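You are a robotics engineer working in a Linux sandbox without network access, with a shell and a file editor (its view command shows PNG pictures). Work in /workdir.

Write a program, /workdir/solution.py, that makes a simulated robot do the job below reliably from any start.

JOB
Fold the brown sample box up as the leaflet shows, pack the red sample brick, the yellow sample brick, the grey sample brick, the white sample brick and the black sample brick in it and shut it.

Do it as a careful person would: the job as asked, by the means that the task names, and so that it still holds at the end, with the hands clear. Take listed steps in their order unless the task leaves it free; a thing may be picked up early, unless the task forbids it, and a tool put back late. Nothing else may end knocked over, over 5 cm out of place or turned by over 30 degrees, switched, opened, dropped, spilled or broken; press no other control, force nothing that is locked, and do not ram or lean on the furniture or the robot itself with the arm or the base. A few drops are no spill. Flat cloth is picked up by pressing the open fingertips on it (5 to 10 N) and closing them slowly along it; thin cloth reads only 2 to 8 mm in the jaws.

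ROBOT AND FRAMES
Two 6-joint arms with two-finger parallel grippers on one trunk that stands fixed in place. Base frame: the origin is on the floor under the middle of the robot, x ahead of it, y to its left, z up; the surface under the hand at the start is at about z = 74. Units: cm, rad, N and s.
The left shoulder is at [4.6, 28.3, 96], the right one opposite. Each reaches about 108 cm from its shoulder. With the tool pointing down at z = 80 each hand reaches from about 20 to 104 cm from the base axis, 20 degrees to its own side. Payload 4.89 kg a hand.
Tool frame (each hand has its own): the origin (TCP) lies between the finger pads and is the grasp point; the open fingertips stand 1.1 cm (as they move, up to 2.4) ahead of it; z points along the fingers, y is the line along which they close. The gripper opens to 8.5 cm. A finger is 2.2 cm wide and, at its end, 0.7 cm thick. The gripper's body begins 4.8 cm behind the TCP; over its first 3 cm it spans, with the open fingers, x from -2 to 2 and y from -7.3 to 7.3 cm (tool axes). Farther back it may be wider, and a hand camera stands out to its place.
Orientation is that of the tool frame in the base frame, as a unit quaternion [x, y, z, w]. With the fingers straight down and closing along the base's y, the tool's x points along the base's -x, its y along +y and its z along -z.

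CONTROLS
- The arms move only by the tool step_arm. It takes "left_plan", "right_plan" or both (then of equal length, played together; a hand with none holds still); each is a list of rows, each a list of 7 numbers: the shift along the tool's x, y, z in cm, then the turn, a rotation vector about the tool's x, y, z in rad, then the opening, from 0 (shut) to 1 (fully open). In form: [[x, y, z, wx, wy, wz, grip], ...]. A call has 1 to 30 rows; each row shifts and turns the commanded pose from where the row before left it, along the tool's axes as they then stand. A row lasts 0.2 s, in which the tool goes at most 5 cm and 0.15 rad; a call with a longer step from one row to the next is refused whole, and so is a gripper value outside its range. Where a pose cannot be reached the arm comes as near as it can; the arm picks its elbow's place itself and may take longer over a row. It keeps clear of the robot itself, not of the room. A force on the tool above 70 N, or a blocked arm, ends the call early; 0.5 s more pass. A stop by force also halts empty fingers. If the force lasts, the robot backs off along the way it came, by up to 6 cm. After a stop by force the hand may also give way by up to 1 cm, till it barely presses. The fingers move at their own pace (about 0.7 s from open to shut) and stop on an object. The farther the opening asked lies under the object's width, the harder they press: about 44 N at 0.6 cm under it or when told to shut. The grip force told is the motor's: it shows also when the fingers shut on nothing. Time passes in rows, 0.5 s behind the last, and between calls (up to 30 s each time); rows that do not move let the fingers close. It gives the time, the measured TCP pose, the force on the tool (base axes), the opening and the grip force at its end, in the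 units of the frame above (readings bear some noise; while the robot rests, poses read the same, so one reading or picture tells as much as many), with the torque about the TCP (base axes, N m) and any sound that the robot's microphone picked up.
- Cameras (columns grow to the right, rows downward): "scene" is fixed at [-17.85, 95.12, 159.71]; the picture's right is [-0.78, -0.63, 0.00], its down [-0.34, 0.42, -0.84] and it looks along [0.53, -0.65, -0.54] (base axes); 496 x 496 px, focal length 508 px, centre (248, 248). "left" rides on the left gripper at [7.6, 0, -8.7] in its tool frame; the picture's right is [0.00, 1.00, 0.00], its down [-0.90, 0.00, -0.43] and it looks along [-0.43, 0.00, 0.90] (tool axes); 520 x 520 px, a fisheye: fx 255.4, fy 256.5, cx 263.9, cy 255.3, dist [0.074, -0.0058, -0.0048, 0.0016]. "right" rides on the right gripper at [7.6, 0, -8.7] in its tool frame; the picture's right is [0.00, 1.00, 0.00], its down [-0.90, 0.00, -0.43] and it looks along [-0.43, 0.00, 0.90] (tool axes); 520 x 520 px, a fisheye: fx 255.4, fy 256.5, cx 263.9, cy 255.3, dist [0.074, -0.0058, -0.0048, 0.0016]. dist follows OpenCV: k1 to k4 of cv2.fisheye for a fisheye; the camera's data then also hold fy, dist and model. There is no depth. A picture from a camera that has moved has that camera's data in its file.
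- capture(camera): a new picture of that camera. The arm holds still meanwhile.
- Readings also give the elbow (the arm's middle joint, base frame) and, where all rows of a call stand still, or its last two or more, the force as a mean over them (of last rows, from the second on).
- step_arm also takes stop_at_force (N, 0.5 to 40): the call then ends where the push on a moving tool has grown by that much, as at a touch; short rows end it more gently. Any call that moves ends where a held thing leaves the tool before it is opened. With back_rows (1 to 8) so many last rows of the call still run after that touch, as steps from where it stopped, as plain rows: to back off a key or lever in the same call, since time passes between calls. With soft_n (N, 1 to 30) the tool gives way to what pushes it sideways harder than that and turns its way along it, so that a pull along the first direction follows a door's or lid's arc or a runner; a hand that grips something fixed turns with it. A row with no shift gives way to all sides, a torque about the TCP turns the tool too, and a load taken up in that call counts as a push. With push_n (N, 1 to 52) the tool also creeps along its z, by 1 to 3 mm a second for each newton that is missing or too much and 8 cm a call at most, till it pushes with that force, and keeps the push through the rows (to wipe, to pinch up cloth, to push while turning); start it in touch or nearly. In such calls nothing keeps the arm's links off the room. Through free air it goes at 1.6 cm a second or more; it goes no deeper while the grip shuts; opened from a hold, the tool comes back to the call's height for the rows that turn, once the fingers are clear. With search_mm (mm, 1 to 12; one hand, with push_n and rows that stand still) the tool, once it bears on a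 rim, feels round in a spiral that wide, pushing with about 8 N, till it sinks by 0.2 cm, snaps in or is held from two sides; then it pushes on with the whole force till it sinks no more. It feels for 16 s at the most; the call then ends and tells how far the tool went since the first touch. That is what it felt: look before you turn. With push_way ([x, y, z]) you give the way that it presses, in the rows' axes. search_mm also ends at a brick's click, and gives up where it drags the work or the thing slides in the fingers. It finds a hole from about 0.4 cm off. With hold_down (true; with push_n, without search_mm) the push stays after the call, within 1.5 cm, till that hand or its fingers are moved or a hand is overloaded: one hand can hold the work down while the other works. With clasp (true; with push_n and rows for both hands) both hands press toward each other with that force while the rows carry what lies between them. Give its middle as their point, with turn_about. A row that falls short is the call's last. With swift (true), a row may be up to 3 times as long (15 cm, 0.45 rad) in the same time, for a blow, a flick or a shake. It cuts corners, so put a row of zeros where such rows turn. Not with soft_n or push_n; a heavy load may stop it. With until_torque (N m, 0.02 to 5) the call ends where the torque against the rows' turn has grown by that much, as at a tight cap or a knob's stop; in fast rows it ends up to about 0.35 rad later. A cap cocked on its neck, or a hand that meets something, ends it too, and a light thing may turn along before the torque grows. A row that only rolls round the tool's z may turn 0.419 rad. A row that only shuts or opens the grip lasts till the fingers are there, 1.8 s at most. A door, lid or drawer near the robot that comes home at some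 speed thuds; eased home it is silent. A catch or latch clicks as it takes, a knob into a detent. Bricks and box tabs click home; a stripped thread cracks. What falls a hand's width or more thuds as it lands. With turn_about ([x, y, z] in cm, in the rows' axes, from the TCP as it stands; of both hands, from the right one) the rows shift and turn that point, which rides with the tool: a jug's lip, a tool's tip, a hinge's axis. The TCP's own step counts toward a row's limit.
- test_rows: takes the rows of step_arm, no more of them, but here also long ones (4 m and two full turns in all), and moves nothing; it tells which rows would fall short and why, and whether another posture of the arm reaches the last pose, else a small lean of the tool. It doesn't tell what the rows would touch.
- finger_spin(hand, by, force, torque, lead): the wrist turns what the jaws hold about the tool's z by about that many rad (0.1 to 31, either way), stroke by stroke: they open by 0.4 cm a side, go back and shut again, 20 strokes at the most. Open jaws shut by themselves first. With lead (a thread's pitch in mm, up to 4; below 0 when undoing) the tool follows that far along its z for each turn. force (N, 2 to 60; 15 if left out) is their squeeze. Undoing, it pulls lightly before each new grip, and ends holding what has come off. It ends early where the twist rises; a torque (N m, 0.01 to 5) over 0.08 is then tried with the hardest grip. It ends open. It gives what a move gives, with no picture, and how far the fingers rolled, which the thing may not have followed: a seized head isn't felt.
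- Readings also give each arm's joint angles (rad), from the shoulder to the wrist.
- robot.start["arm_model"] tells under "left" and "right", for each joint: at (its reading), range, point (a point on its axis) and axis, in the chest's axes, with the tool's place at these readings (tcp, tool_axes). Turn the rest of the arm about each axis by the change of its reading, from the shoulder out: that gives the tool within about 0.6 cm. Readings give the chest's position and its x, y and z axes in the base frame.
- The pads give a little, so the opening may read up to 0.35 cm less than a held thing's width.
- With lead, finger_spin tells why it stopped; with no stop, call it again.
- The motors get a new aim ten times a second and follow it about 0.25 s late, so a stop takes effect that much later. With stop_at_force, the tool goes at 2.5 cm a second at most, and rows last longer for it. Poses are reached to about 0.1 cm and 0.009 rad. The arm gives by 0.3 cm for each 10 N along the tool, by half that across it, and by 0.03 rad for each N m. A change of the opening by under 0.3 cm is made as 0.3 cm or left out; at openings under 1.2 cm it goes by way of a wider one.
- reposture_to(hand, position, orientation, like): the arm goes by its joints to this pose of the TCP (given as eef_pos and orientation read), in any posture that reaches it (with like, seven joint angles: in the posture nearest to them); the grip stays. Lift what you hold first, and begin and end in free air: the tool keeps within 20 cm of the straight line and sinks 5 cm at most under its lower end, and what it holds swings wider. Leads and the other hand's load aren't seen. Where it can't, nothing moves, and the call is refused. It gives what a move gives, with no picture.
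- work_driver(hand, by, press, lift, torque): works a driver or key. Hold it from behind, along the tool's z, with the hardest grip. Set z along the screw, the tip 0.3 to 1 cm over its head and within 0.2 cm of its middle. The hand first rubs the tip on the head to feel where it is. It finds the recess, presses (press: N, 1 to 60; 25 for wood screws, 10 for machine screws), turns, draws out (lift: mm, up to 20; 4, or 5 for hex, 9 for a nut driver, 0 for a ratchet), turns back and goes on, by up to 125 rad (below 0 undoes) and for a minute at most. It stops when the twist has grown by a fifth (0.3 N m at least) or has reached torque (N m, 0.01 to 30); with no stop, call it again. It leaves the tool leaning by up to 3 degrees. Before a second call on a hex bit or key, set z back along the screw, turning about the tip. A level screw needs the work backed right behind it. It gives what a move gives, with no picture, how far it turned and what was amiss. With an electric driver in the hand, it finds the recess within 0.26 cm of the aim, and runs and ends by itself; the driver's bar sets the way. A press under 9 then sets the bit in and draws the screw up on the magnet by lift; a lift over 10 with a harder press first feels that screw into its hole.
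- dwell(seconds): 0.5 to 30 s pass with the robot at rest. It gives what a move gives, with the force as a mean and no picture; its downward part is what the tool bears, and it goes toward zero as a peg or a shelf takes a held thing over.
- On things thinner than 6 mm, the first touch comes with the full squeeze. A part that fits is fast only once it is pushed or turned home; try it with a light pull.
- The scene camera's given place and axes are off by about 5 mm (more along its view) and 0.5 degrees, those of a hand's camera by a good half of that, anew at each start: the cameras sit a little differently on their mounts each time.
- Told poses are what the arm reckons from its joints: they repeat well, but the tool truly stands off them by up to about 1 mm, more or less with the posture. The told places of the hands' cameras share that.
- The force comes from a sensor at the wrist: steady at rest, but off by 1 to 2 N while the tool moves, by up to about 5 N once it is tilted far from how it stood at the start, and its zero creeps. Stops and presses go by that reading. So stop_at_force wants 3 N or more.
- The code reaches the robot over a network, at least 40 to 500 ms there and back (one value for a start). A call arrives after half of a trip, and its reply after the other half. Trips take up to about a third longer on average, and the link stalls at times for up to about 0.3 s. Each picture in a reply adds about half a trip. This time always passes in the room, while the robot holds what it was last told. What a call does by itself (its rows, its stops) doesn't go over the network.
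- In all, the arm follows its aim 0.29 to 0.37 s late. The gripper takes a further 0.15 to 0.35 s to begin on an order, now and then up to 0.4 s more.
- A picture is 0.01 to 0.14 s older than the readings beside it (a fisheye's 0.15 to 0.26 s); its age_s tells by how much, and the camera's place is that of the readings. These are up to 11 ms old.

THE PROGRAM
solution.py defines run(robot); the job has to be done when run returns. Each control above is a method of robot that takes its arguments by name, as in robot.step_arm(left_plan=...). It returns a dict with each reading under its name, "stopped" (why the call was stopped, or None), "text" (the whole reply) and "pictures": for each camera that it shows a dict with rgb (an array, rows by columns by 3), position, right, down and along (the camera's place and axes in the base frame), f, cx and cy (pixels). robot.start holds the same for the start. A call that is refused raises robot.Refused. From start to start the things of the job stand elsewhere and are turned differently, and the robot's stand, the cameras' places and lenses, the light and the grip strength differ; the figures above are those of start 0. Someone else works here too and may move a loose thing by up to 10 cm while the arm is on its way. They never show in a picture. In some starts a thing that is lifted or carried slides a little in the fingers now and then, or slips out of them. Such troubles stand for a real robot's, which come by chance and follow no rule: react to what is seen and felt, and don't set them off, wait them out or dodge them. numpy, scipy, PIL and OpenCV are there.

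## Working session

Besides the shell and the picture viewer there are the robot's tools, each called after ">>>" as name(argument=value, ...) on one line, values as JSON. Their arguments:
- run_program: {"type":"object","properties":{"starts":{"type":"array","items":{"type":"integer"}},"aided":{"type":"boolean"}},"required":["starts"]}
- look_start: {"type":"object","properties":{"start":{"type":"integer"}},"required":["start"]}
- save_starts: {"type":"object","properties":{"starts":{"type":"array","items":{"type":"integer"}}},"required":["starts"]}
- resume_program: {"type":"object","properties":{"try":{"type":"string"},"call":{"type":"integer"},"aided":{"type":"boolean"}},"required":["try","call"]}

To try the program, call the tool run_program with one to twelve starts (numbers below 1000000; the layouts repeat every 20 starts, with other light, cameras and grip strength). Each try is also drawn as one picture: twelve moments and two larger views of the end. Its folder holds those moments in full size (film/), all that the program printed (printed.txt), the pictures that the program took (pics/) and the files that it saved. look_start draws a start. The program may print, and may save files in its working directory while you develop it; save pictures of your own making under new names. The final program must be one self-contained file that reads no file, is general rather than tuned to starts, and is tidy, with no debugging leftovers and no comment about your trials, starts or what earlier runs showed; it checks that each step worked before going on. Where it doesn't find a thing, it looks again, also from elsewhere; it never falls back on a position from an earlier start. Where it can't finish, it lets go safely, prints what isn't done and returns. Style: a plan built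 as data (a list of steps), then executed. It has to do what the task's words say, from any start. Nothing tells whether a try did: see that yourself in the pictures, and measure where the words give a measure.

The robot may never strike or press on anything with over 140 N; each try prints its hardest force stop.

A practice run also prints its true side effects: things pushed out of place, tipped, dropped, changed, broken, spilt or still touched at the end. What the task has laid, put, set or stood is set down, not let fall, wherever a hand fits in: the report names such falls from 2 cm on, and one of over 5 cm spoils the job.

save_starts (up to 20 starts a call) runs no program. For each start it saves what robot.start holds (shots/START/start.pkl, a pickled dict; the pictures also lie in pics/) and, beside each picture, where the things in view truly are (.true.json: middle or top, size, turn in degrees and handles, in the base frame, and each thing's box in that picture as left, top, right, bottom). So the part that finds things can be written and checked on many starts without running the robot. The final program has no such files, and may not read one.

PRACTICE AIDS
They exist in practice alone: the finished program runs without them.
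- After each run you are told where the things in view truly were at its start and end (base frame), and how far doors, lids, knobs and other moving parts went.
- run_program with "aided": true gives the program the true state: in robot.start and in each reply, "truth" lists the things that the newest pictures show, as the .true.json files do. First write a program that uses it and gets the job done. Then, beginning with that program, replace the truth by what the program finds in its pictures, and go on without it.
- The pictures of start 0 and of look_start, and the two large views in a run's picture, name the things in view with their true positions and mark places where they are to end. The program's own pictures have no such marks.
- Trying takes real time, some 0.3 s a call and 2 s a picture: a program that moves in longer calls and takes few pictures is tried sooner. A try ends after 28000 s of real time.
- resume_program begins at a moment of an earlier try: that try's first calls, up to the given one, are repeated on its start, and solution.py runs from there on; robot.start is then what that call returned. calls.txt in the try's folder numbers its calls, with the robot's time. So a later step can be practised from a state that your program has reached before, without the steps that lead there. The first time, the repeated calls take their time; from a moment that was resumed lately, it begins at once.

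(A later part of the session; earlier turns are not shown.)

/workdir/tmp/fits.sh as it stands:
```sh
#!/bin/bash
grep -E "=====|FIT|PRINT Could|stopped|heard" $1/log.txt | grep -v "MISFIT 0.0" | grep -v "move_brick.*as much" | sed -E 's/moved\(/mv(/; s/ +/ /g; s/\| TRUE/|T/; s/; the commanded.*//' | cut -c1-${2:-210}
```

>>> run_program(starts=[0,1,7,10,14,15,2,4], aided=true)

```text
start 0: the program ran to its end; ended at 1211 s after 603 calls; force stops 0; side effects: none; picture: runs/046_start0/film.png
truly, at the start (base frame, cm): brown sample box middle [64.6, -2.3, 74.1], turned -115.0 degrees; red sample brick middle [38.3, -5.7, 74.9], turned 96.0 degrees; brown sample box inside top [64.8, -2.4, 74.3], turned -115.0 degrees; yellow sample brick middle [35.1, -16.7, 74.9], turned 54.0 degrees; grey sample brick middle [44.8, -42.2, 74.9], turned 22.0 degrees; white sample brick middle [47.4, 24.3, 74.9], turned 94.0 degrees; black sample brick middle [57.5, 26.2, 74.9], turned -180.0 degrees; brown sample box right side middle [59.5, -13.2, 74.1], turned to 0.0 degrees (shut 90.0, open 0.0); brown sample box right back ear middle [68.3, -17.3, 74.1], turned to 0.0 degrees (shut 90.0, open 0.0); brown sample box right front ear middle [50.5, -8.9, 74.1], turned to -0.0 degrees (shut 90.0, open 0.0); brown sample box left front ear middle [60.7, 12.8, 74.1], turned to -0.0 degrees (shut 90.0, open 0.0); leaflet middle [81.1, 35.6, 87.3], turned -97.0 degrees; brown sample box right lid wing middle [77.4, -20.5, 74.1], turned to 0.0 degrees (shut 90.0, open 0.0); brown sample box left side middle [69.8, 8.6, 74.1], turned to 0.0 degrees (shut 90.0, open 0.0); brown sample box inner wall middle [51.0, 4.2, 74.1], turned to 0.0 degrees (shut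 90.0, open 0.0); brown sample box wall top middle [53.4, 3.0, 74.1], turned to -0.0 degrees (shut 90.0, open 0.0)
truly, at the end (base frame, cm): brown sample box middle [47.6, -11.3, 74.1], turned -149.0 degrees; red sample brick middle [47.5, -11.8, 75.2], turned -59.0 degrees; brown sample box inside top [47.6, -11.5, 74.3], turned -149.0 degrees; yellow sample brick middle [44.8, -13.4, 75.2], turned -58.0 degrees; grey sample brick middle [41.9, -15.2, 75.2], turned -58.0 degrees; white sample brick middle [50.5, -10.0, 75.2], turned -59.0 degrees; black sample brick middle [53.6, -8.0, 75.2], turned 122.0 degrees; brown sample box right back ear middle [45.2, -21.0, 76.5], turned to 89.4 degrees (shut 90.0, open 0.0); brown sample box right lid wing middle [39.9, -16.4, 77.3], turned to 89.6 degrees (shut 90.0, open 0.0); brown sample box back wall middle [51.4, -17.8, 76.5], turned to 87.2 degrees (shut 90.0, open 0.0); brown sample box right side middle [39.3, -16.3, 76.5], turned to 89.2 degrees (shut 90.0, open 0.0); brown sample box lid middle [47.9, -11.9, 79.0], turned to 91.2 degrees (shut 90.0, open 0.0); brown sample box left back ear middle [57.2, -13.8, 76.5], turned to 89.4 degrees (shut 90.0, open 0.0)
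truly, parts that move: brown sample box right side turns from 90 (shut) to 0 (open) degrees: 0 at the start, 0 to 140 on the way, 89.2 at the end; brown sample box right back ear turns from 90 (shut) to 0 (open) degrees: 0 at the start, -11.5 to 160.3 on the way, 89.4 at the end; brown sample box right front ear turns from 90 (shut) to 0 (open) degrees: -0 at the start, -11.5 to 163.5 on the way, 89.6 at the end; brown sample box left front ear turns from 90 (shut) to 0 (open) degrees: -0 at the start, -21.4 to 157.9 on the way, 89.6 at the end; brown sample box right lid wing turns from 90 (shut) to 0 (open) degrees: 0 at the start, -0.1 to 152.1 on the way, 89.6 at the end; brown sample box left side turns from 90 (shut) to 0 (open) degrees: 0 at the start, 0 to 143.8 on the way, 89.9 at the end; brown sample box inner wall turns from 90 (shut) to 0 (open) degrees: 0 at the start, 0 to 100.7 on the way, 89.7 at the end; brown sample box wall top turns from 90 (shut) to 0 (open) degrees: -0 at the start, -0 to 97.6 on the way, 89.5 at the end
Could not pack the yellow brick: the fingers missed the yellow brick.
Could not pack the yellow brick: the yellow brick slipped out.
The box is folded, packed and shut.
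603 calls, 1211 s, real 2222 s; Bw=87 Fw=89 Iw=90 LBe=89 LFe=90 Lw=92 Ls=90 Lid=91 Fl=88 RBe=89 RFe=90 Rw=90 Rs=89 Wt=90

start 1: the program ran to its end; ended at 1080 s after 585 calls; force stops 0; side effects: none; picture: runs/046_start1/film.png
truly, at the start (base frame, cm): brown sample box middle [50.2, 0.3, 74.1], turned 74.0 degrees; red sample brick middle [47.2, -30.5, 74.9], turned 172.0 degrees; brown sample box inside top [50.1, 0.4, 74.3], turned 74.0 degrees; yellow sample brick middle [75.4, -21.0, 74.9], turned -157.0 degrees; grey sample brick middle [67.0, -29.2, 74.9], turned -136.0 degrees; white sample brick middle [53.5, 31.6, 74.9], turned 75.0 degrees; black sample brick middle [63.3, 19.9, 74.9], turned 108.0 degrees; brown sample box left front ear middle [56.5, -14.0, 74.1], turned to -0.0 degrees (shut 90.0, open 0.0); brown sample box inner wall middle [64.8, -3.9, 74.1], turned to 0.0 degrees (shut 90.0, open 0.0); brown sample box left side middle [46.9, -11.2, 74.1], turned to 0.0 degrees (shut 90.0, open 0.0); brown sample box wall top middle [62.2, -3.2, 74.1], turned to 0.0 degrees (shut 90.0, open 0.0); brown sample box front wall middle [59.6, -2.4, 74.1], turned to -0.0 degrees (shut 90.0, open 0.0); leaflet middle [82.0, 45.7, 87.3], turned -99.0 degrees; brown sample box right front ear middle [63.2, 9.0, 74.1], turned to -0.0 degrees (shut 90.0, open 0.0); brown sample box right side middle [53.6, 11.8, 74.1], turned to -0.0 degrees (shut 90.0, open 0.0); brown sample box left back ear middle [37.6, -8.5, 74.1], turned to 0.0 degrees (shut 90.0, open 0.0)
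truly, at the end (base frame, cm): brown sample box middle [47.5, -11.2, 74.1], turned -148.0 degrees; red sample brick middle [47.6, -11.5, 75.2], turned 122.0 degrees; brown sample box inside top [47.6, -11.4, 74.3], turned -148.0 degrees; yellow sample brick middle [44.8, -13.3, 75.2], turned 121.0 degrees; grey sample brick middle [41.9, -15.1, 75.2], turned 122.0 degrees; white sample brick middle [50.8, -9.7, 75.2], turned -58.0 degrees; black sample brick middle [53.5, -7.9, 75.2], turned -59.0 degrees; brown sample box right back ear middle [45.3, -21.0, 76.5], turned to 89.4 degrees (shut 90.0, open 0.0); brown sample box right lid wing middle [39.8, -16.4, 77.4], turned to 87.5 degrees (shut 90.0, open 0.0); brown sample box back wall middle [51.5, -17.6, 76.5], turned to 87.1 degrees (shut 90.0, open 0.0); brown sample box right side middle [39.3, -16.3, 76.5], turned to 89.1 degrees (shut 90.0, open 0.0); brown sample box lid middle [47.9, -11.8, 79.1], turned to 90.4 degrees (shut 90.0, open 0.0); brown sample box left back ear middle [57.2, -13.6, 76.5], turned to 89.4 degrees (shut 90.0, open 0.0)
truly, parts that move: brown sample box left front ear turns from 90 (shut) to 0 (open) degrees: -0 at the start, -18.5 to 159.3 on the way, 89.6 at the end; brown sample box inner wall turns from 90 (shut) to 0 (open) degrees: 0 at the start, 0 to 108.4 on the way, 91.4 at the end; brown sample box left side turns from 90 (shut) to 0 (open) degrees: 0 at the start, 0 to 142.8 on the way, 90 at the end; brown sample box wall top turns from 90 (shut) to 0 (open) degrees: 0 at the start, 0 to 97.7 on the way, 87.7 at the end; brown sample box front wall turns from 90 (shut) to 0 (open) degrees: -0 at the start, -0 to 90.6 on the way, 89.4 at the end; brown sample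 box right front ear turns from 90 (shut) to 0 (open) degrees: -0 at the start, -17.5 to 159.9 on the way, 89.6 at the end; brown sample box right side turns from 90 (shut) to 0 (open) degrees: -0 at the start, -0 to 142.4 on the way, 89.1 at the end; brown sample box left back ear turns from 90 (shut) to 0 (open) degrees: 0 at the start, -18.5 to 161.3 on the way, 89.4 at the end
Could not fold one side wall up: the red brick slipped out.
The box is folded, packed and shut.
585 calls, 1080 s, real 2081 s; Bw=87 Fw=89 Iw=91 LBe=89 LFe=90 Lw=91 Ls=90 Lid=90 Fl=89 RBe=89 RFe=90 Rw=88 Rs=89 Wt=88

start 7: the program ran to its end; ended at 826 s after 400 calls; force stops 0; side effects: none; picture: runs/046_start7/film.png
truly, at the start (base frame, cm): brown sample box middle [35.8, -13.2, 74.1], turned -102.0 degrees; red sample brick middle [45.2, -43.1, 74.9], turned 66.0 degrees; brown sample box inside top [35.9, -13.2, 74.3], turned -102.0 degrees; yellow sample brick middle [38.5, -31.0, 74.9], turned 162.0 degrees; grey sample brick middle [54.1, -38.5, 74.9], turned 127.0 degrees; white sample brick middle [35.7, 12.5, 74.9], turned -122.0 degrees; black sample brick middle [45.3, 11.8, 74.9], turned -71.0 degrees; brown sample box left lid wing middle [57.0, -6.5, 74.1], turned to 0.0 degrees (shut 90.0, open 0.0); brown sample box left back ear middle [47.8, -3.5, 74.1], turned to 0.0 degrees (shut 90.0, open 0.0); leaflet middle [67.9, 26.4, 87.3], turned -98.0 degrees; brown sample box left side middle [38.3, -1.4, 74.1], turned to 0.0 degrees (shut 90.0, open 0.0); brown sample box lid middle [54.4, -17.2, 74.1], turned to -0.0 degrees (shut 90.0, open 0.0); brown sample box back wall middle [45.3, -15.2, 74.1], turned to -0.0 degrees (shut 90.0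, open 0.0); brown sample box lid flap middle [63.0, -19.0, 74.1], turned to 0.0 degrees (shut 90.0, open 0.0); brown sample box left front ear middle [28.6, 0.7, 74.1], turned to -0.0 degrees (shut 90.0, open 0.0); brown sample box right lid wing middle [52.3, -28.0, 74.1], turned to 0.0 degrees (shut 90.0, open 0.0)
truly, at the end (base frame, cm): brown sample box middle [51.1, -30.0, 74.1], turned -114.0 degrees; red sample brick middle [51.6, -30.0, 75.2], turned -23.0 degrees; brown sample box inside top [51.3, -30.1, 74.3], turned -114.0 degrees; yellow sample brick middle [80.6, -14.6, 74.9], turned 162.0 degrees; grey sample brick middle [44.4, -62.1, 74.9], turned 128.0 degrees; white sample brick middle [35.7, 12.5, 74.9], turned -122.0 degrees; black sample brick middle [45.3, 11.8, 74.9], turned -71.0 degrees; brown sample box right side middle [47.2, -38.9, 76.5], turned to 89.1 degrees (shut 90.0, open 0.0); brown sample box wall top middle [44.6, -27.1, 78.9], turned to 89.1 degrees (shut 90.0, open 0.0); brown sample box right lid wing middle [62.2, -46.9, 81.3], turned to -0.7 degrees (shut 90.0, open 0.0); brown sample box right back ear middle [54.6, -39.2, 76.5], turned to 92.7 degrees (shut 90.0, open 0.0); brown sample box inner wall middle [45.0, -27.3, 76.6], turned to 90.0 degrees (shut 90.0, open 0.0); brown sample box front wall middle [44.3, -27.0, 76.5], turned to 89.4 degrees (shut 90.0, open 0.0); brown sample box lid middle [66.4, -36.7, 81.1], turned to -0.5 degrees (shut 90.0, open 0.0); brown sample box lid flap middle [72.9, -39.5, 86.4], turned to -0.0 degrees (shut 90.0, open 0.0); brown sample box back wall middle [59.6, -33.7, 75.6], turned to 37.1 degrees (shut 90.0, open 0.0)
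truly, parts that move: brown sample box left lid wing turns from 90 (shut) to 0 (open) degrees: 0 at the start, 0 to 1.4 on the way, 1.1 at the end; brown sample box left back ear turns from 90 (shut) to 0 (open) degrees: 0 at the start, -17.2 to 161.1 on the way, 94.9 at the end; brown sample box left side turns from 90 (shut) to 0 (open) degrees: 0 at the start, 0 to 142.3 on the way, 90 at the end; brown sample box lid turns from 90 (shut) to 0 (open) degrees: -0 at the start, -0.5 to 7.3 on the way, -0.5 at the end; brown sample box back wall turns from 90 (shut) to 0 (open) degrees: -0 at the start, -1.3 to 84.4 on the way, 37.1 at the end; brown sample box lid flap turns from 90 (shut) to 0 (open) degrees: 0 at the start, 0 to 0 on the way, -0 at the end; brown sample box left front ear turns from 90 (shut) to 0 (open) degrees: -0 at the start, -17.3 to 158.9 on the way, 89.6 at the end; brown sample box right lid wing turns from 90 (shut) to 0 (open) degrees: 0 at the start, -0.8 to 6.9 on the way, -0.7 at the end
Could not pack the yellow brick: the arms have no room to move brick.
Could not pack the yellow brick: the arms have no room to move brick.
Could not pack the yellow brick: the arms have no room to move brick.
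400 826s pack the yellow brick: FAILED (51,-30,-114) Fw=89 Iw=90 RBe=93 RFe=90 Rw=-1 Rs=89 Wt=89
Not done: pack the yellow brick; pack the grey brick; pack the white brick; pack the black brick; fold the left wing in; fold the right wing in; fold the flap in; shut the lid; take the hands away.
400 calls, 826 s, real 1401 s; Bw=37 Fw=89 Iw=90 LBe=95 LFe=90 Lw=1 Ls=90 RBe=93 RFe=90 Rw=-1 Rs=89 Wt=89

start 10: the program ran to its end; ended at 1283 s after 640 calls; force stops 0; side effects: none; picture: runs/046_start10/film.png
truly, at the start (base frame, cm): brown sample box middle [64.4, 5.8, 74.1], turned -148.0 degrees; red sample brick middle [39.5, 0.7, 74.9], turned 144.0 degrees; brown sample box inside top [64.5, 5.6, 74.3], turned -148.0 degrees; yellow sample brick middle [39.1, -19.5, 74.9], turned 30.0 degrees; grey sample brick middle [59.9, -19.8, 74.9], turned 165.0 degrees; white sample brick middle [39.1, 29.9, 74.9], turned -151.0 degrees; black sample brick middle [37.5, 17.8, 74.9], turned -72.0 degrees; brown sample box right back ear middle [59.3, -8.8, 74.1], turned to 0.0 degrees (shut 90.0, open 0.0); brown sample box right lid wing middle [65.3, -16.4, 74.1], turned to 0.0 degrees (shut 90.0, open 0.0); brown sample box inner wall middle [56.4, 18.6, 74.1], turned to 0.0 degrees (shut 90.0, open 0.0); brown sample box wall top middle [57.8, 16.4, 74.1], turned to -0.0 degrees (shut 90.0, open 0.0); brown sample box front wall middle [59.2, 14.1, 74.1], turned to -0.0 degrees (shut 90.0, open 0.0); brown sample box left front ear middle [69.3, 20.6, 74.1], turned to -0.0 degrees (shut 90.0, open 0.0); brown sample box right side middle [54.2, -0.6, 74.1], turned to 0.0 degrees (shut 90.0, open 0.0); brown sample box right front ear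 middle [48.9, 7.9, 74.1], turned to -0.0 degrees (shut 90.0, open 0.0); brown sample box lid middle [74.4, -10.3, 74.1], turned to 0.0 degrees (shut 90.0, open 0.0)
truly, at the end (base frame, cm): brown sample box middle [47.6, -11.3, 74.1], turned -149.0 degrees; red sample brick middle [47.7, -11.5, 75.8], turned -59.0 degrees; brown sample box inside top [47.7, -11.5, 74.3], turned -149.0 degrees; yellow sample brick middle [44.9, -13.4, 75.2], turned -60.0 degrees; grey sample brick middle [41.7, -15.4, 75.2], turned -58.0 degrees; white sample brick middle [50.6, -10.1, 75.2], turned 121.0 degrees; black sample brick middle [53.4, -8.1, 75.2], turned 122.0 degrees; brown sample box right back ear middle [45.2, -21.1, 76.5], turned to 89.3 degrees (shut 90.0, open 0.0); brown sample box right lid wing middle [39.9, -16.4, 77.3], turned to 90.3 degrees (shut 90.0, open 0.0); brown sample box back wall middle [51.5, -17.8, 76.5], turned to 87.1 degrees (shut 90.0, open 0.0); brown sample box right side middle [39.3, -16.3, 76.5], turned to 89.1 degrees (shut 90.0, open 0.0); brown sample box lid middle [48.0, -12.0, 79.1], turned to 90.7 degrees (shut 90.0, open 0.0); brown sample box left back ear middle [57.2, -13.8, 76.5], turned to 89.4 degrees (shut 90.0, open 0.0)
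truly, parts that move: brown sample box right back ear turns from 90 (shut) to 0 (open) degrees: 0 at the start, -9.2 to 160.9 on the way, 89.3 at the end; brown sample box right lid wing turns from 90 (shut) to 0 (open) degrees: 0 at the start, 0 to 153.8 on the way, 90.3 at the end; brown sample box inner wall turns from 90 (shut) to 0 (open) degrees: 0 at the start, 0 to 109.9 on the way, 91.8 at the end; brown sample box wall top turns from 90 (shut) to 0 (open) degrees: -0 at the start, -0 to 97.6 on the way, 87.3 at the end; brown sample box front wall turns from 90 (shut) to 0 (open) degrees: -0 at the start, -0 to 90.8 on the way, 89.4 at the end; brown sample box left front ear turns from 90 (shut) to 0 (open) degrees: -0 at the start, -16.8 to 161.6 on the way, 89.6 at the end; brown sample box right side turns from 90 (shut) to 0 (open) degrees: 0 at the start, 0 to 138.9 on the way, 89.1 at the end; brown sample box right front ear turns from 90 (shut) to 0 (open) degrees: -0 at the start, -9.2 to 164.2 on the way, 89.6 at the end
Could not pack the red brick: the red brick slipped out.
Could not pack the red brick: the red brick slipped out.
The box is folded, packed and shut.
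640 calls, 1283 s, real 2384 s; Bw=87 Fw=89 Iw=92 LBe=89 LFe=90 Lw=90 Ls=90 Lid=91 Fl=88 RBe=89 RFe=90 Rw=90 Rs=89 Wt=87

start 14: the program ran to its end; ended at 1099 s after 571 calls; force stops 0; side effects: none; picture: runs/046_start14/film.png
truly, at the start (base frame, cm): brown sample box middle [61.2, -20.3, 74.1], turned 12.0 degrees; red sample brick middle [47.8, -38.0, 74.9], turned 155.0 degrees; brown sample box inside top [61.2, -20.1, 74.3], turned 12.0 degrees; yellow sample brick middle [67.9, -45.9, 74.9], turned 12.0 degrees; grey sample brick middle [42.3, -25.3, 74.9], turned 2.0 degrees; white sample brick middle [60.5, 24.8, 74.9], turned 48.0 degrees; black sample brick middle [49.7, 19.4, 74.9], turned -36.0 degrees; brown sample box lid flap middle [55.5, 6.9, 74.1], turned to 0.0 degrees (shut 90.0, open 0.0); brown sample box lid middle [57.3, -1.7, 74.1], turned to 0.0 degrees (shut 90.0, open 0.0); brown sample box right lid wing middle [68.0, 0.8, 74.1], turned to 0.0 degrees (shut 90.0, open 0.0); brown sample box left lid wing middle [46.5, -3.6, 74.1], turned to 0.0 degrees (shut 90.0, open 0.0); brown sample box left front ear middle [51.5, -32.5, 74.1], turned to -0.0 degrees (shut 90.0, open 0.0); brown sample box inner wall middle [64.3, -35.1, 74.1], turned to 0.0 degrees (shut 90.0, open 0.0); brown sample box wall top middle [63.8, -32.5, 74.1], turned to -0.0 degrees (shut 90.0, open 0.0); brown sample box back wall middle [59.2, -10.7, 74.1], turned to -0.0 degrees (shut 90.0, open 0.0); brown sample box front wall middle [63.2, -29.9, 74.1], turned to -0.0 degrees (shut 90.0, open 0.0)
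truly, at the end (base frame, cm): brown sample box middle [50.6, -11.5, 74.1], turned -149.0 degrees; red sample brick middle [51.0, -11.7, 75.2], turned -59.0 degrees; brown sample box inside top [50.7, -11.7, 74.3], turned -149.0 degrees; yellow sample brick middle [48.1, -13.5, 75.2], turned -59.0 degrees; grey sample brick middle [45.4, -15.2, 75.2], turned 122.0 degrees; white sample brick middle [54.3, -10.0, 75.2], turned -59.0 degrees; black sample brick middle [56.9, -8.3, 75.2], turned 121.0 degrees; brown sample box right back ear middle [48.3, -21.2, 76.5], turned to 89.4 degrees (shut 90.0, open 0.0); brown sample box right lid wing middle [42.9, -16.6, 77.3], turned to 88.0 degrees (shut 90.0, open 0.0); brown sample box right side middle [42.4, -16.5, 76.5], turned to 89.1 degrees (shut 90.0, open 0.0); brown sample box back wall middle [54.5, -18.0, 76.5], turned to 87.1 degrees (shut 90.0, open 0.0); brown sample box lid middle [51.0, -12.1, 79.1], turned to 90.9 degrees (shut 90.0, open 0.0)
truly, parts that move: brown sample box lid flap turns from 90 (shut) to 0 (open) degrees: 0 at the start, 0 to 113.8 on the way, 88.3 at the end; brown sample box lid turns from 90 (shut) to 0 (open) degrees: 0 at the start, -2.7 to 90.9 on the way, 90.9 at the end; brown sample box right lid wing turns from 90 (shut) to 0 (open) degrees: 0 at the start, -0.6 to 149.3 on the way, 88 at the end; brown sample box left lid wing turns from 90 (shut) to 0 (open) degrees: 0 at the start, -0.1 to 152 on the way, 89.5 at the end; brown sample box left front ear turns from 90 (shut) to 0 (open) degrees: -0 at the start, -11.2 to 159.7 on the way, 89.6 at the end; brown sample box inner wall turns from 90 (shut) to 0 (open) degrees: 0 at the start, 0 to 108.5 on the way,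 90.4 at the end; brown sample box wall top turns from 90 (shut) to 0 (open) degrees: -0 at the start, -0 to 97.9 on the way, 88.7 at the end; brown sample box back wall turns from 90 (shut) to 0 (open) degrees: -0 at the start, -1.2 to 90.6 on the way, 87.1 at the end
Could not pack the red brick: the fingers landed on something at the red brick.
The box is folded, packed and shut.
571 calls, 1099 s, real 2152 s; Bw=87 Fw=89 Iw=90 LBe=89 LFe=90 Lw=90 Ls=90 Lid=91 Fl=88 RBe=89 RFe=90 Rw=88 Rs=89 Wt=89

start 15: the program ran to its end; ended at 1130 s after 586 calls; force stops 0; side effects: none; picture: runs/046_start15/film.png
truly, at the start (base frame, cm): brown sample box middle [67.8, -4.3, 74.1], turned 80.0 degrees; red sample brick middle [46.7, -20.6, 74.9], turned 131.0 degrees; brown sample box inside top [67.6, -4.3, 74.3], turned 80.0 degrees; yellow sample brick middle [62.5, -23.9, 74.9], turned -2.0 degrees; grey sample brick middle [84.2, -25.5, 74.9], turned -8.0 degrees; white sample brick middle [55.7, 20.5, 74.9], turned 140.0 degrees; black sample brick middle [71.6, 24.1, 74.9], turned 152.0 degrees; brown sample box right lid wing middle [50.7, 9.9, 74.1], turned to 0.0 degrees (shut 90.0, open 0.0); brown sample box right back ear middle [60.4, 9.2, 74.1], turned to 0.0 degrees (shut 90.0, open 0.0); brown sample box lid middle [49.0, -0.9, 74.1], turned to 0.0 degrees (shut 90.0, open 0.0); brown sample box right side middle [69.9, 7.5, 74.1], turned to 0.0 degrees (shut 90.0, open 0.0); brown sample box back wall middle [58.1, -2.6, 74.1], turned to -0.0 degrees (shut 90.0, open 0.0); brown sample box lid flap middle [40.4, 0.7, 74.1], turned to 0.0 degrees (shut 90.0, open 0.0); brown sample box left front ear middle [75.4,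 -18.0, 74.1], turned to -0.0 degrees (shut 90.0, open 0.0); brown sample box left side middle [65.6, -16.2, 74.1], turned to 0.0 degrees (shut 90.0, open 0.0); brown sample box right front ear middle [79.8, 5.7, 74.1], turned to -0.0 degrees (shut 90.0, open 0.0)
truly, at the end (base frame, cm): brown sample box middle [50.4, -11.8, 74.1], turned -149.0 degrees; red sample brick middle [50.5, -11.7, 75.2], turned -59.0 degrees; brown sample box inside top [50.4, -11.9, 74.3], turned -149.0 degrees; yellow sample brick middle [47.4, -14.0, 75.2], turned 120.0 degrees; grey sample brick middle [44.6, -15.7, 75.2], turned 121.0 degrees; white sample brick middle [53.4, -10.5, 75.2], turned -59.0 degrees; black sample brick middle [56.3, -8.6, 75.2], turned -59.0 degrees; brown sample box right back ear middle [47.9, -21.5, 76.5], turned to 89.4 degrees (shut 90.0, open 0.0); brown sample box right lid wing middle [42.7, -16.8, 77.2], turned to 91.0 degrees (shut 90.0, open 0.0); brown sample box right side middle [42.0, -16.7, 76.5], turned to 89.1 degrees (shut 90.0, open 0.0); brown sample box back wall middle [54.2, -18.2, 76.5], turned to 87.2 degrees (shut 90.0, open 0.0); brown sample box lid middle [50.7, -12.4, 79.0], turned to 91.6 degrees (shut 90.0, open 0.0); brown sample box left back ear middle [60.0, -14.3, 76.5], turned to 89.6 degrees (shut 90.0, open 0.0)
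truly, parts that move: brown sample box right lid wing turns from 90 (shut) to 0 (open) degrees: 0 at the start, -0.9 to 154 on the way, 91 at the end; brown sample box right back ear turns from 90 (shut) to 0 (open) degrees: 0 at the start, -15.8 to 157.3 on the way, 89.4 at the end; brown sample box lid turns from 90 (shut) to 0 (open) degrees: 0 at the start, -2.1 to 91.6 on the way, 91.6 at the end; brown sample box right side turns from 90 (shut) to 0 (open) degrees: 0 at the start, 0 to 141.8 on the way, 89.1 at the end; brown sample box back wall turns from 90 (shut) to 0 (open) degrees: -0 at the start, -1.3 to 90.7 on the way, 87.2 at the end; brown sample box lid flap turns from 90 (shut) to 0 (open) degrees: 0 at the start, 0 to 115.7 on the way, 87.8 at the end; brown sample box left front ear turns from 90 (shut) to 0 (open) degrees: -0 at the start, -16.9 to 161.4 on the way, 89.6 at the end; brown sample box left side turns from 90 (shut) to 0 (open) degrees: 0 at the start, 0 to 142.2 on the way, 90 at the end
The box is folded, packed and shut.
586 calls, 1130 s, real 2096 s; Bw=87 Fw=89 Iw=91 LBe=90 LFe=90 Lw=89 Ls=90 Lid=92 Fl=88 RBe=89 RFe=90 Rw=91 Rs=89 Wt=88

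start 2: the program ran to its end; ended at 1074 s after 525 calls; force stops 0; side effects: none; picture: runs/046_start2/film.png
truly, at the start (base frame, cm): brown sample box middle [66.0, 6.9, 74.1], turned -77.0 degrees; red sample brick middle [51.7, -20.6, 74.9], turned -107.0 degrees; brown sample box inside top [66.1, 7.0, 74.3], turned -77.0 degrees; yellow sample brick middle [73.6, -19.6, 74.9], turned -148.0 degrees; grey sample brick middle [57.0, -31.8, 74.9], turned -71.0 degrees; white sample brick middle [52.5, 30.2, 74.9], turned -173.0 degrees; black sample brick middle [79.4, 30.0, 74.9], turned -108.0 degrees; brown sample box left back ear middle [72.7, 20.8, 74.1], turned to 0.0 degrees (shut 90.0, open 0.0); brown sample box left side middle [63.2, 18.6, 74.1], turned to 0.0 degrees (shut 90.0, open 0.0); brown sample box left lid wing middle [82.3, 22.1, 74.1], turned to 0.0 degrees (shut 90.0, open 0.0); leaflet middle [96.1, 45.3, 87.3], turned -84.0 degrees; brown sample box left front ear middle [53.5, 16.3, 74.1], turned to -0.0 degrees (shut 90.0, open 0.0); brown sample box back wall middle [75.5, 9.2, 74.1], turned to -0.0 degrees (shut 90.0, open 0.0); brown sample box lid middle [84.5, 11.3, 74.1], turned to 0.0 degrees (shut 90.0, open 0.0); brown sample box lid flap middle [93.1, 13.3, 74.1], turned to 0.0 degrees (shut 90.0, open 0.0); brown sample box right front ear middle [59.0, -7.0, 74.1], turned to -0.0 degrees (shut 90.0, open 0.0)
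truly, at the end (base frame, cm): brown sample box middle [53.5, -11.0, 74.1], turned -148.0 degrees; red sample brick middle [53.6, -11.4, 75.2], turned 123.0 degrees; brown sample box inside top [53.6, -11.1, 74.3], turned -148.0 degrees; yellow sample brick middle [50.9, -13.2, 75.2], turned 121.0 degrees; grey sample brick middle [47.9, -15.0, 75.2], turned 122.0 degrees; white sample brick middle [56.6, -9.6, 75.2], turned 122.0 degrees; black sample brick middle [59.3, -7.9, 75.2], turned 122.0 degrees; brown sample box right back ear middle [51.3, -20.7, 76.5], turned to 89.3 degrees (shut 90.0, open 0.0); brown sample box right lid wing middle [45.9, -16.2, 77.4], turned to 89.4 degrees (shut 90.0, open 0.0); brown sample box right side middle [45.3, -16.1, 76.5], turned to 89.0 degrees (shut 90.0, open 0.0); brown sample box back wall middle [57.5, -17.4, 76.5], turned to 87.1 degrees (shut 90.0, open 0.0); brown sample box lid middle [53.9, -11.6, 79.1], turned to 90.6 degrees (shut 90.0, open 0.0)
truly, parts that move: brown sample box left back ear turns from 90 (shut) to 0 (open) degrees: 0 at the start, -17.4 to 159.4 on the way, 89.4 at the end; brown sample box left side turns from 90 (shut) to 0 (open) degrees: 0 at the start, 0 to 142.4 on the way, 90.2 at the end; brown sample box left lid wing turns from 90 (shut) to 0 (open) degrees: 0 at the start, 0 to 154.6 on the way, 91.4 at the end; brown sample box left front ear turns from 90 (shut) to 0 (open) degrees: -0 at the start, -17.4 to 160.3 on the way, 89.6 at the end; brown sample box back wall turns from 90 (shut) to 0 (open) degrees: -0 at the start, -1.3 to 90.7 on the way, 87.1 at the end; brown sample box lid turns from 90 (shut) to 0 (open) degrees: 0 at the start, -2.6 to 90.6 on the way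, 90.6 at the end; brown sample box lid flap turns from 90 (shut) to 0 (open) degrees: 0 at the start, 0 to 114.1 on the way, 88.5 at the end; brown sample box right front ear turns from 90 (shut) to 0 (open) degrees: -0 at the start, -12 to 162.4 on the way, 89.6 at the end
The box is folded, packed and shut.
525 calls, 1074 s, real 2029 s; Bw=87 Fw=89 Iw=93 LBe=89 LFe=90 Lw=91 Ls=90 Lid=91 Fl=88 RBe=89 RFe=90 Rw=89 Rs=89 Wt=87

start 4: the program ran to its end; ended at 1100 s after 572 calls; force stops 0; side effects: none; picture: runs/046_start4/film.png
truly, at the start (base frame, cm): brown sample box middle [57.4, 7.9, 74.1], turned -74.0 degrees; red sample brick middle [46.7, -15.2, 74.9], turned 107.0 degrees; brown sample box inside top [57.5, 7.9, 74.3], turned -74.0 degrees; yellow sample brick middle [31.9, -5.7, 74.9], turned -97.0 degrees; grey sample brick middle [27.4, -20.4, 74.9], turned 142.0 degrees; white sample brick middle [41.7, 27.0, 74.9], turned 38.0 degrees; black sample brick middle [28.8, 25.5, 74.9], turned 157.0 degrees; brown sample box right side middle [60.7, -3.6, 74.1], turned to 0.0 degrees (shut 90.0, open 0.0); brown sample box right back ear middle [70.0, -0.9, 74.1], turned to 0.0 degrees (shut 90.0, open 0.0); leaflet middle [76.9, 49.9, 87.3], turned -90.0 degrees; brown sample box right front ear middle [51.1, -6.4, 74.1], turned to -0.0 degrees (shut 90.0, open 0.0); brown sample box left back ear middle [63.3, 22.1, 74.1], turned to 0.0 degrees (shut 90.0, open 0.0); brown sample box right lid wing middle [79.0, 2.8, 74.1], turned to 0.0 degrees (shut 90.0, open 0.0); brown sample box left side middle [54.0, 19.4, 74.1], turned to 0.0 degrees (shut 90.0, open 0.0); brown sample box left lid wing middle [72.8,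 23.9, 74.1], turned to 0.0 degrees (shut 90.0, open 0.0); brown sample box back wall middle [66.7, 10.6, 74.1], turned to -0.0 degrees (shut 90.0, open 0.0)
truly, at the end (base frame, cm): brown sample box middle [47.3, -11.5, 74.1], turned -148.0 degrees; red sample brick middle [47.7, -11.7, 75.2], turned -59.0 degrees; brown sample box inside top [47.4, -11.6, 74.3], turned -148.0 degrees; yellow sample brick middle [45.0, -13.6, 75.2], turned 123.0 degrees; grey sample brick middle [42.0, -15.4, 75.2], turned -57.0 degrees; white sample brick middle [50.4, -9.9, 75.2], turned -58.0 degrees; black sample brick middle [53.3, -8.2, 75.2], turned -58.0 degrees; brown sample box right back ear middle [45.2, -21.2, 76.5], turned to 89.3 degrees (shut 90.0, open 0.0); brown sample box right lid wing middle [39.7, -16.7, 77.3], turned to 88.7 degrees (shut 90.0, open 0.0); brown sample box back wall middle [51.4, -17.8, 76.5], turned to 87.1 degrees (shut 90.0, open 0.0); brown sample box right side middle [39.2, -16.7, 76.5], turned to 89.1 degrees (shut 90.0, open 0.0); brown sample box lid middle [47.7, -12.1, 79.1], turned to 91.1 degrees (shut 90.0, open 0.0); leaflet middle [76.9, 49.9, 87.3], turned -90.0 degrees; brown sample box left back ear middle [57.0, -13.7, 76.5], turned to 89.4 degrees (shut 90.0, open 0.0)
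truly, parts that move: brown sample box right side turns from 90 (shut) to 0 (open) degrees: 0 at the start, 0 to 140.3 on the way, 89.1 at the end; brown sample box right back ear turns from 90 (shut) to 0 (open) degrees: 0 at the start, -12.1 to 159.5 on the way, 89.3 at the end; brown sample box right front ear turns from 90 (shut) to 0 (open) degrees: -0 at the start, -12.1 to 161.4 on the way, 89.6 at the end; brown sample box left back ear turns from 90 (shut) to 0 (open) degrees: 0 at the start, -19.3 to 159.7 on the way, 89.4 at the end; brown sample box right lid wing turns from 90 (shut) to 0 (open) degrees: 0 at the start, 0 to 150.4 on the way, 88.7 at the end; brown sample box left side turns from 90 (shut) to 0 (open) degrees: 0 at the start, 0 to 143.1 on the way, 90.3 at the end; brown sample box left lid wing turns from 90 (shut) to 0 (open) degrees: 0 at the start, 0 to 150.5 on the way, 88.4 at the end; brown sample box back wall turns from 90 (shut) to 0 (open) degrees: -0 at the start, -1.2 to 90.7 on the way, 87.1 at the end
Could not shut the lid: the lid stands at 78 degrees.
The box is folded, packed and shut.
572 calls, 1100 s, real 2167 s; Bw=87 Fw=89 Iw=90 LBe=89 LFe=90 Lw=88 Ls=90 Lid=91 Fl=88 RBe=89 RFe=90 Rw=89 Rs=89 Wt=89
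```

```bash
cd /workdir; for s in 0 1 10 14; do echo "## $s"; grep -B9 -A1 "PRINT Could" runs/046_start$s/log.txt | grep -vE "MISFIT|capture|^--" | sed -E 's/ +/ /g; s/; the commanded.*//; s/move_brick>//' | cut -c1-170; done
```

```text
## 0
[350 726s] look>hover>reach:737 r:[33.25 7.65 13.84] F[ 0. -0. 0.] w7.47 r12 
[351 727s] look>hover>reach:739 r:[33.16 7.58 13.84] F[-0. 0. 0.] w7.47 r1 
[352 728s] find_brick>look>hover:864 r:[33.16 7.57 13.84] F[-1. -0. -0.] w7.47 r2 
[353 728s] BRICKS grey(44.9,-42.1,23,h1.9)err([-0.11 -0.02],-1) yellow(52.5,-31.9,54,h1.9)err([-0. 0.08],-1)
[354 730s] pack>reach:737 r:[29.83 1.15 9.95] F[-0. 0. 0.] w8.53 r2 
[355 731s] pack>reach:739 r:[29.74 1.16 3.35] F[-0. 0. 1.] w8.53 r2 
[356 733s] pack>move_brick:1106 r:[29.66 1.15 1.15] F[0. 0. 0.] w8.53 r1 stop_at_force=8 
[357 735s] pack>move_brick:1108 r:[29.7 1.17 0.2 ] F[ 0. -0. 0.] w5.25 r4 
[357 735s] PRINT Could not pack the yellow brick: the fingers missed the yellow brick.
[358 738s] park>reach>rise:725 r:[29.65 1.02 24.03] F[-0. 0. 0.] w5.25 r6 
[368 750s] BRICKS grey(44.9,-42.0,24,h1.9)err([-0.16 -0.13],-2) yellow(52.5,-23.1,60,h1.9)err([ 0.02 -0.03],-0)
[369 752s] pack>reach:737 r:[21. 1.15 10.12] F[ 0. 0. -0.] w8.53 r2 
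[370 754s] pack>reach:739 r:[20.89 1.13 3.26] F[ 0. -0. -0.] w8.53 r2 
[371 755s] pack>move_brick:1106 r:[20.9 1.14 1.12] F[-0. 0. 1.] w8.53 r1 stop_at_force=8 
[372 758s] pack>move_brick:1108 r:[20.9 1.14 0.4 ] F[-0. 1. 1.] w6.35 r4 
[373 759s] reach>rise:725 r:[20.91 1.12 6.65] F[ 0. -0. -1.] w6.35 r2 
[374 761s] pack>reach:737 r:[10.63 0.66 6.5 ] F[-0. -0. 0.] w5.25 r11 stopped in row 7 (right hand): the held thing left the tool
[375 763s] pack>reach:737 r:[3.35 0.32 6.51] F[ 0. 0. -0.] w5.25 r4 
[376 764s] pack>reach:739 r:[3.45 0.23 3.05] F[-0. 0. 0.] w5.25 r1 
[376 764s] PRINT Could not pack the yellow brick: the yellow brick slipped out.
[377 766s] park>reach>rise:725 r:[ 3.46 0.2 23.95] F[ 0. -0. -0.] w5.25 r5 
## 1
[68 104s] BRICKS grey(66.8,-29.2,41,h1.9)err([ 0.15 -0.11],3) red(47.2,-30.4,173,h1.9)err([-0.03 0.08],-1)
[69 110s] put_aside>reach:737 r:[-30.22 -5.8 10.11] F[-0. -0. 0.] w8.51 r24 
[70 111s] put_aside>reach:739 r:[-30.43 -5.79 3.42] F[-0. 0. 0.] w8.51 r2 
[71 113s] make_room>put_aside>move_brick:1106 r:[-30.43 -5.79 1.19] F[ 0. -0. -0.] w8.51 r1 stop_at_force=8 
[72 115s] make_room>put_aside>move_brick:1108 r:[-30.43 -5.79 0.5 ] F[0. 1. 0.] w6.36 r4 
[73 116s] reach>rise:725 r:[-30.47 -5.81 3.45] F[ 0. -0. -0.] w6.36 r1 
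[74 116s] put_aside>reach:737 r:[-30.98 -5.67 3.27] F[ 0. -0. -0.] w5.24 r2 stopped in row 1 (right hand): the held thing left the tool
[75 118s] put_aside>reach:737 r:[-35.42 -5.03 3.21] F[ 0. -0. -1.] w5.24 r1 
[76 118s] put_aside>reach:739 r:[-35.3 -4.99 2.8 ] F[ 0. -0. -0.] w5.24 r1 
[76 118s] PRINT Could not fold one side wall up: the red brick slipped out.
[77 120s] park>reach>rise:725 r:[-35.35 -5.07 23.98] F[ 0. -0. -0.] w5.24 r5 
## 10
[364 743s] BRICKS red(47.7,-18.5,145,h1.9)err([ 0.2 -0.28],0) grey(57.4,-23.0,166,h1.9)err([-0.1 -0.32],-1)
[365 750s] pack>reach:737 r:[20.26 -3.93 9.9 ] F[ 1. -0. 0.] w8.53 r25 
[366 751s] pack>reach:739 r:[20.17 -3.93 3.39] F[1. 0. 0.] w8.53 r2 
[367 753s] pack>move_brick:1106 r:[20.17 -3.93 1.17] F[ 0. -0. 0.] w8.53 r1 stop_at_force=8 
[368 755s] pack>move_brick:1108 r:[20.17 -3.93 0.5 ] F[ 1. -1. 1.] w6.37 r4 
[369 756s] reach>rise:725 r:[20.23 -3.88 6.82] F[ 0. 0. -0.] w6.37 r2 
[370 759s] pack>reach:737 r:[12.93 -2.42 6.51] F[ 1. -0. -0.] w5.26 r23 stopped in row 9 (right hand): the held thing left the tool
[371 763s] pack>reach:737 r:[-0.02 0.26 6.5 ] F[ 1. -0. -0.] w5.26 r15 
[372 764s] pack>reach:739 r:[-0.01 0.28 3.1 ] F[ 0. -0. 0.] w5.26 r1 
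[372 764s] PRINT Could not pack the red brick: the red brick slipped out.
[373 766s] park>reach>rise:725 r:[ 0.02 0.29 24. ] F[ 1. 0. -0.] w5.26 r5 
[397 803s] BRICKS red(49.0,-12.9,96,h3.0)err([-0.11 0.08],0) grey(57.4,-22.4,165,h1.9)err([-0.22 0.2 ],0)
[398 807s] put_aside>reach:737 r:[14.55 -2.48 10.1 ] F[0. 1. 0.] w4.03 r13 
[399 809s] put_aside>reach:739 r:[14.61 -2.68 3.89] F[0. 0. 1.] w4.03 r2 
[400 811s] pack>put_aside>move_brick:1106 r:[14.53 -2.61 0.6 ] F[ 1. -0. 0.] w4.03 r1 stop_at_force=8 
[401 813s] pack>put_aside>move_brick:1108 r:[14.53 -2.61 0.44] F[1. 0. 0.] w1.91 r4 
[402 814s] reach>rise:725 r:[14.54 -2.64 3.22] F[ 0. 0. -1.] w1.87 r1 
[403 816s] put_aside>reach:737 r:[29.65 -3.23 3.19] F[0. 0. 0.] w0.68 r6 stopped in row 6 (right hand): the held thing left the tool
[404 817s] put_aside>reach:737 r:[29.67 -3.22 3.18] F[0. 0. 0.] w0.68 r1 
[405 818s] put_aside>reach:739 r:[29.71 -3.32 3.09] F[1. 0. 0.] w0.68 r1 
[405 818s] PRINT Could not pack the red brick: the red brick slipped out.
[406 820s] park>reach>rise:725 r:[29.68 -3.3 23.93] F[ 1. 0. -0.] w0.68 r5 
## 14
[341 658s] free>park>reach:739 l:[-57.63 -7.15 33.97] F[ 1. 0. -0.] w3.19 r1 
[342 664s] look>hover>reach:737 r:[ 41.66 -10.37 12.98] F[-2. -0. 0.] w0.00 r26 
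[343 665s] look>hover>reach:739 r:[ 41.54 -10.3 12.84] F[-1. -1. -0.] w0.00 r1 
[344 666s] find_brick>look>hover:864 r:[ 41.54 -10.3 12.85] F[-1. -1. -1.] w0.00 r2 
[345 666s] BRICKS grey(56.1,-55.1,179,h1.9)err([0.09 0.19],2) red(45.0,-53.0,153,h1.9)err([0.01 0.23],1)
[346 672s] pack>reach:737 r:[35.42 -6.46 10.11] F[-1. -0. 1.] w8.52 r24 
[347 674s] pack>reach:739 r:[35.3 -6.57 3.37] F[-1. 0. 1.] w8.52 r2 
[348 675s] pack>move_brick:1106 r:[35.31 -6.58 1.83] F[-2. 0. 2.] w8.52 r1 stop_at_force=8 stopped in row 1 (right hand): the force on the tool changed by as much as was 
[348 675s] PRINT Could not pack the red brick: the fingers landed on something at the red brick.
[349 677s] park>reach>rise:725 r:[35.29 -6.66 23.92] F[-1. -0. 0.] w8.52 r5 
```

```bash
cd /workdir; awk '/===== shut the lid/,/===== take/' runs/046_start4/log.txt | grep -vE "look>|hover|park|capture"| sed -E 's/ +/ /g; s/; the commanded.*//; s/shut_lid>shut_lid//' | cut -c1-250
```

```text
[499 957s] ===== shut the lid
[503 965s] shut_lid>release>let_go:900 l:[ 0.15 -7.44 0.05] F[-1. -1. 7.] w3.38 r3 
[504 967s] release>let_go>rise:725 l:[ 0.15 -7.37 9.01] F[ 0. 0. -0.] w3.23 r3 
[508 972s] FIT (47.30,-11.09,-147.4) moved([ 0.04 -0.05],-0.2) err([ 0.17 -0.1 ],-0.6,t0) agree 112 Bw=30 Fl=61 Fw=89 Iw=95 LBe=93 LFe=93 Ls=92 Lw=90 RBe=93 RFe=93 Rs=91 Rw=90 Wt=84 | TRUE Fw=89 Iw=90 LBe=94 LFe=90 Ls=90 RBe=93 RFe=90 Rs=89 Wt=89
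[508 972s] MISFIT 0.0
[512 979s] shut_lid>reach>rise:725 l:[ 0.08 -7.33 10.94] F[ 0. -0. 0.] w3.23 r1 
[513 983s] >reach:737 l:[ 0.13 -9.96 11.97] F[ 1. -1. 0.] w0.00 r14 
[514 984s] >reach:739 l:[ -0.04 -10.02 3.04] F[ 1. -1. 0.] w0.00 r2 
[515 985s] :1206 l:[-0.05 -7.98 3.09] F[ 1. -2. -0.] w0.00 r1 
[516 987s] >reach:737 r:[ 0. 30.36 21.95] F[ 3. -2. -0.] w6.50 r9 
[517 989s] >reach:739 r:[ 0.03 30.33 3.18] F[ 3. -2. -0.] w6.50 r5 
[518 994s] :1209 r:[-0.03 9.46 7.12] F[ 4. -1. 0.] w6.54 r20 
[519 996s] :1211 r:[-0.03 5.28 7.01] F[4. 2. 1.] w6.65 r5 
[520 997s] :1213 r:[-0.03 5.1 5.75] F[1. 2. 2.] w6.54 r3 
[521 1002s] :1214 l:[-0.06 -5.78 6.62] F[ 1. -5. 1.] w0.00 r17 
[522 1003s] >move_both:659 l:[-0.07 -5.9 5.95] F[ 1. -4. 1.] w0.00 r2 r:[-0.02 4.92 5.4 ] F[ 2. 1. -0.] w6.54 r2 
[523 1004s] >move_both:659 l:[-0.1 -6.17 5.88] F[ 1. -4. -1.] w0.00 r2 r:[-0.04 4.8 5.36] F[2. 2. 4.] w6.57 r2 
[524 1005s] :1218 l:[-0.02 -9.97 6.57] F[ 1. -1. -0.] w0.00 r3 
[525 1008s] :1219 r:[-0.16 4.69 5.14] F[-1. 2. 10.] w7.11 r4 
[526 1011s] >wait:680 seconds=3 
[527 1013s] :1221 r:[-0.01 5.1 7.09] F[0. 0. 0.] w6.54 r9 stopped in row 5 (right hand): the held thing left the tool
[528 1014s] :1221 r:[ 0.04 5.3 12.59] F[ 0. 0. -0.] w6.54 r4 
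[532 1024s] check_shut>wait:680 seconds=3 
[536 1029s] FIT (47.51,-11.15,-147.7) moved([-0.15 0.17],-0.3) err([ 0.38 -0.18],-0.3,t0) agree 140 Bw=88 Fl=88 Fw=89 Iw=95 LBe=93 LFe=93 Ls=92 Lw=91 Lid=78 RBe=93 RFe=93 Rs=91 Rw=90 Wt=84 | TRUE Fw=89 Iw=90 Lid=79 Fl=89 RBe=89 RFe=90 Rw=89 Rs=89 Wt=
[536 1029s] MISFIT 0.0
[536 1029s] PRINT Could not shut the lid: the lid stands at 78 degrees.
[543 1040s] FIT (47.40,-11.17,-147.7) moved([ 0.11 -0.04],0.0) err([ 0.26 -0.13],-0.3,t0) agree 160 Bw=88 Fl=88 Fw=89 Iw=95 LBe=93 LFe=93 Ls=92 Lw=93 Lid=78 RBe=93 RFe=93 Rs=91 Rw=93 Wt=84 | TRUE Fw=89 Iw=90 LBe=89 LFe=90 Lw=89 Ls=90 Lid=79 Fl=89 Wt=
[543 1040s] MISFIT 0.0
[547 1051s] >reach:737 l:[-0.17 -9.96 11.9 ] F[ 1. -1. 0.] w0.00 r19 
[548 1052s] >reach:739 l:[ 0.02 -9.93 3.03] F[ 1. -1. 0.] w0.00 r2 
[549 1053s] :1206 l:[ 0.01 -7.97 3.05] F[ 1. -2. -1.] w0.00 r1 
[550 1056s] >reach:737 r:[-0.05 18.27 22.1 ] F[ 3. -1. 0.] w6.54 r12 
[551 1057s] >reach:739 r:[ 0.02 18.27 14.02] F[ 3. -1. 0.] w6.54 r2 
[552 1061s] :1209 r:[-0.06 9.58 7.07] F[ 4. -1. 1.] w6.54 r13 
[553 1062s] :1211 r:[-0.07 5.4 6.87] F[3. 1. 0.] w6.54 r5 
[554 1064s] :1213 r:[-0.06 5.24 5.61] F[2. 0. 1.] w6.54 r3 
[555 1068s] :1214 l:[ 0.04 -5.72 6.59] F[ 1. -5. 1.] w0.00 r17 
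[556 1069s] >move_both:659 l:[ 0.02 -5.87 5.88] F[ 1. -4. 1.] w0.00 r2 r:[-0.08 5.08 5.3 ] F[ 2. 3. -1.] w6.61 r2 
[557 1070s] >move_both:659 l:[ 0. -6.12 5.81] F[ 1. -4. -1.] w0.00 r2 r:[-0.09 4.91 5.21] F[2. 4. 3.] w6.65 r2 
[558 1072s] :1218 l:[ 0.04 -9.99 6.55] F[ 1. -1. -0.] w0.00 r3 
[559 1074s] :1219 r:[-0.08 4.7 4.48] F[0. 2. 2.] w6.54 r4 
[560 1077s] >wait:680 seconds=3 
[561 1080s] :1221 r:[-0.02 5.33 12.55] F[ 0. 0. -0.] w6.54 r9 
[565 1090s] check_shut>wait:680 seconds=3 
[569 1094s] FIT (47.69,-11.42,-147.5) moved([-0.11 0.37],0.2) err([ 0.37 -0.14],-0.5,t0) agree 144 Bw=89 Fl=88 Fw=89 Iw=95 LBe=93 LFe=93 Ls=93 Lw=91 Lid=92 RBe=93 RFe=93 Rs=90 Rw=90 Wt=84 | TRUE Fw=89 Iw=90 Lid=91 Fl=88 RBe=89 RFe=90 Rw=89 Rs=89 Wt=8
[569 1094s] MISFIT 0.0
[569 1094s] ===== take the hands away
```

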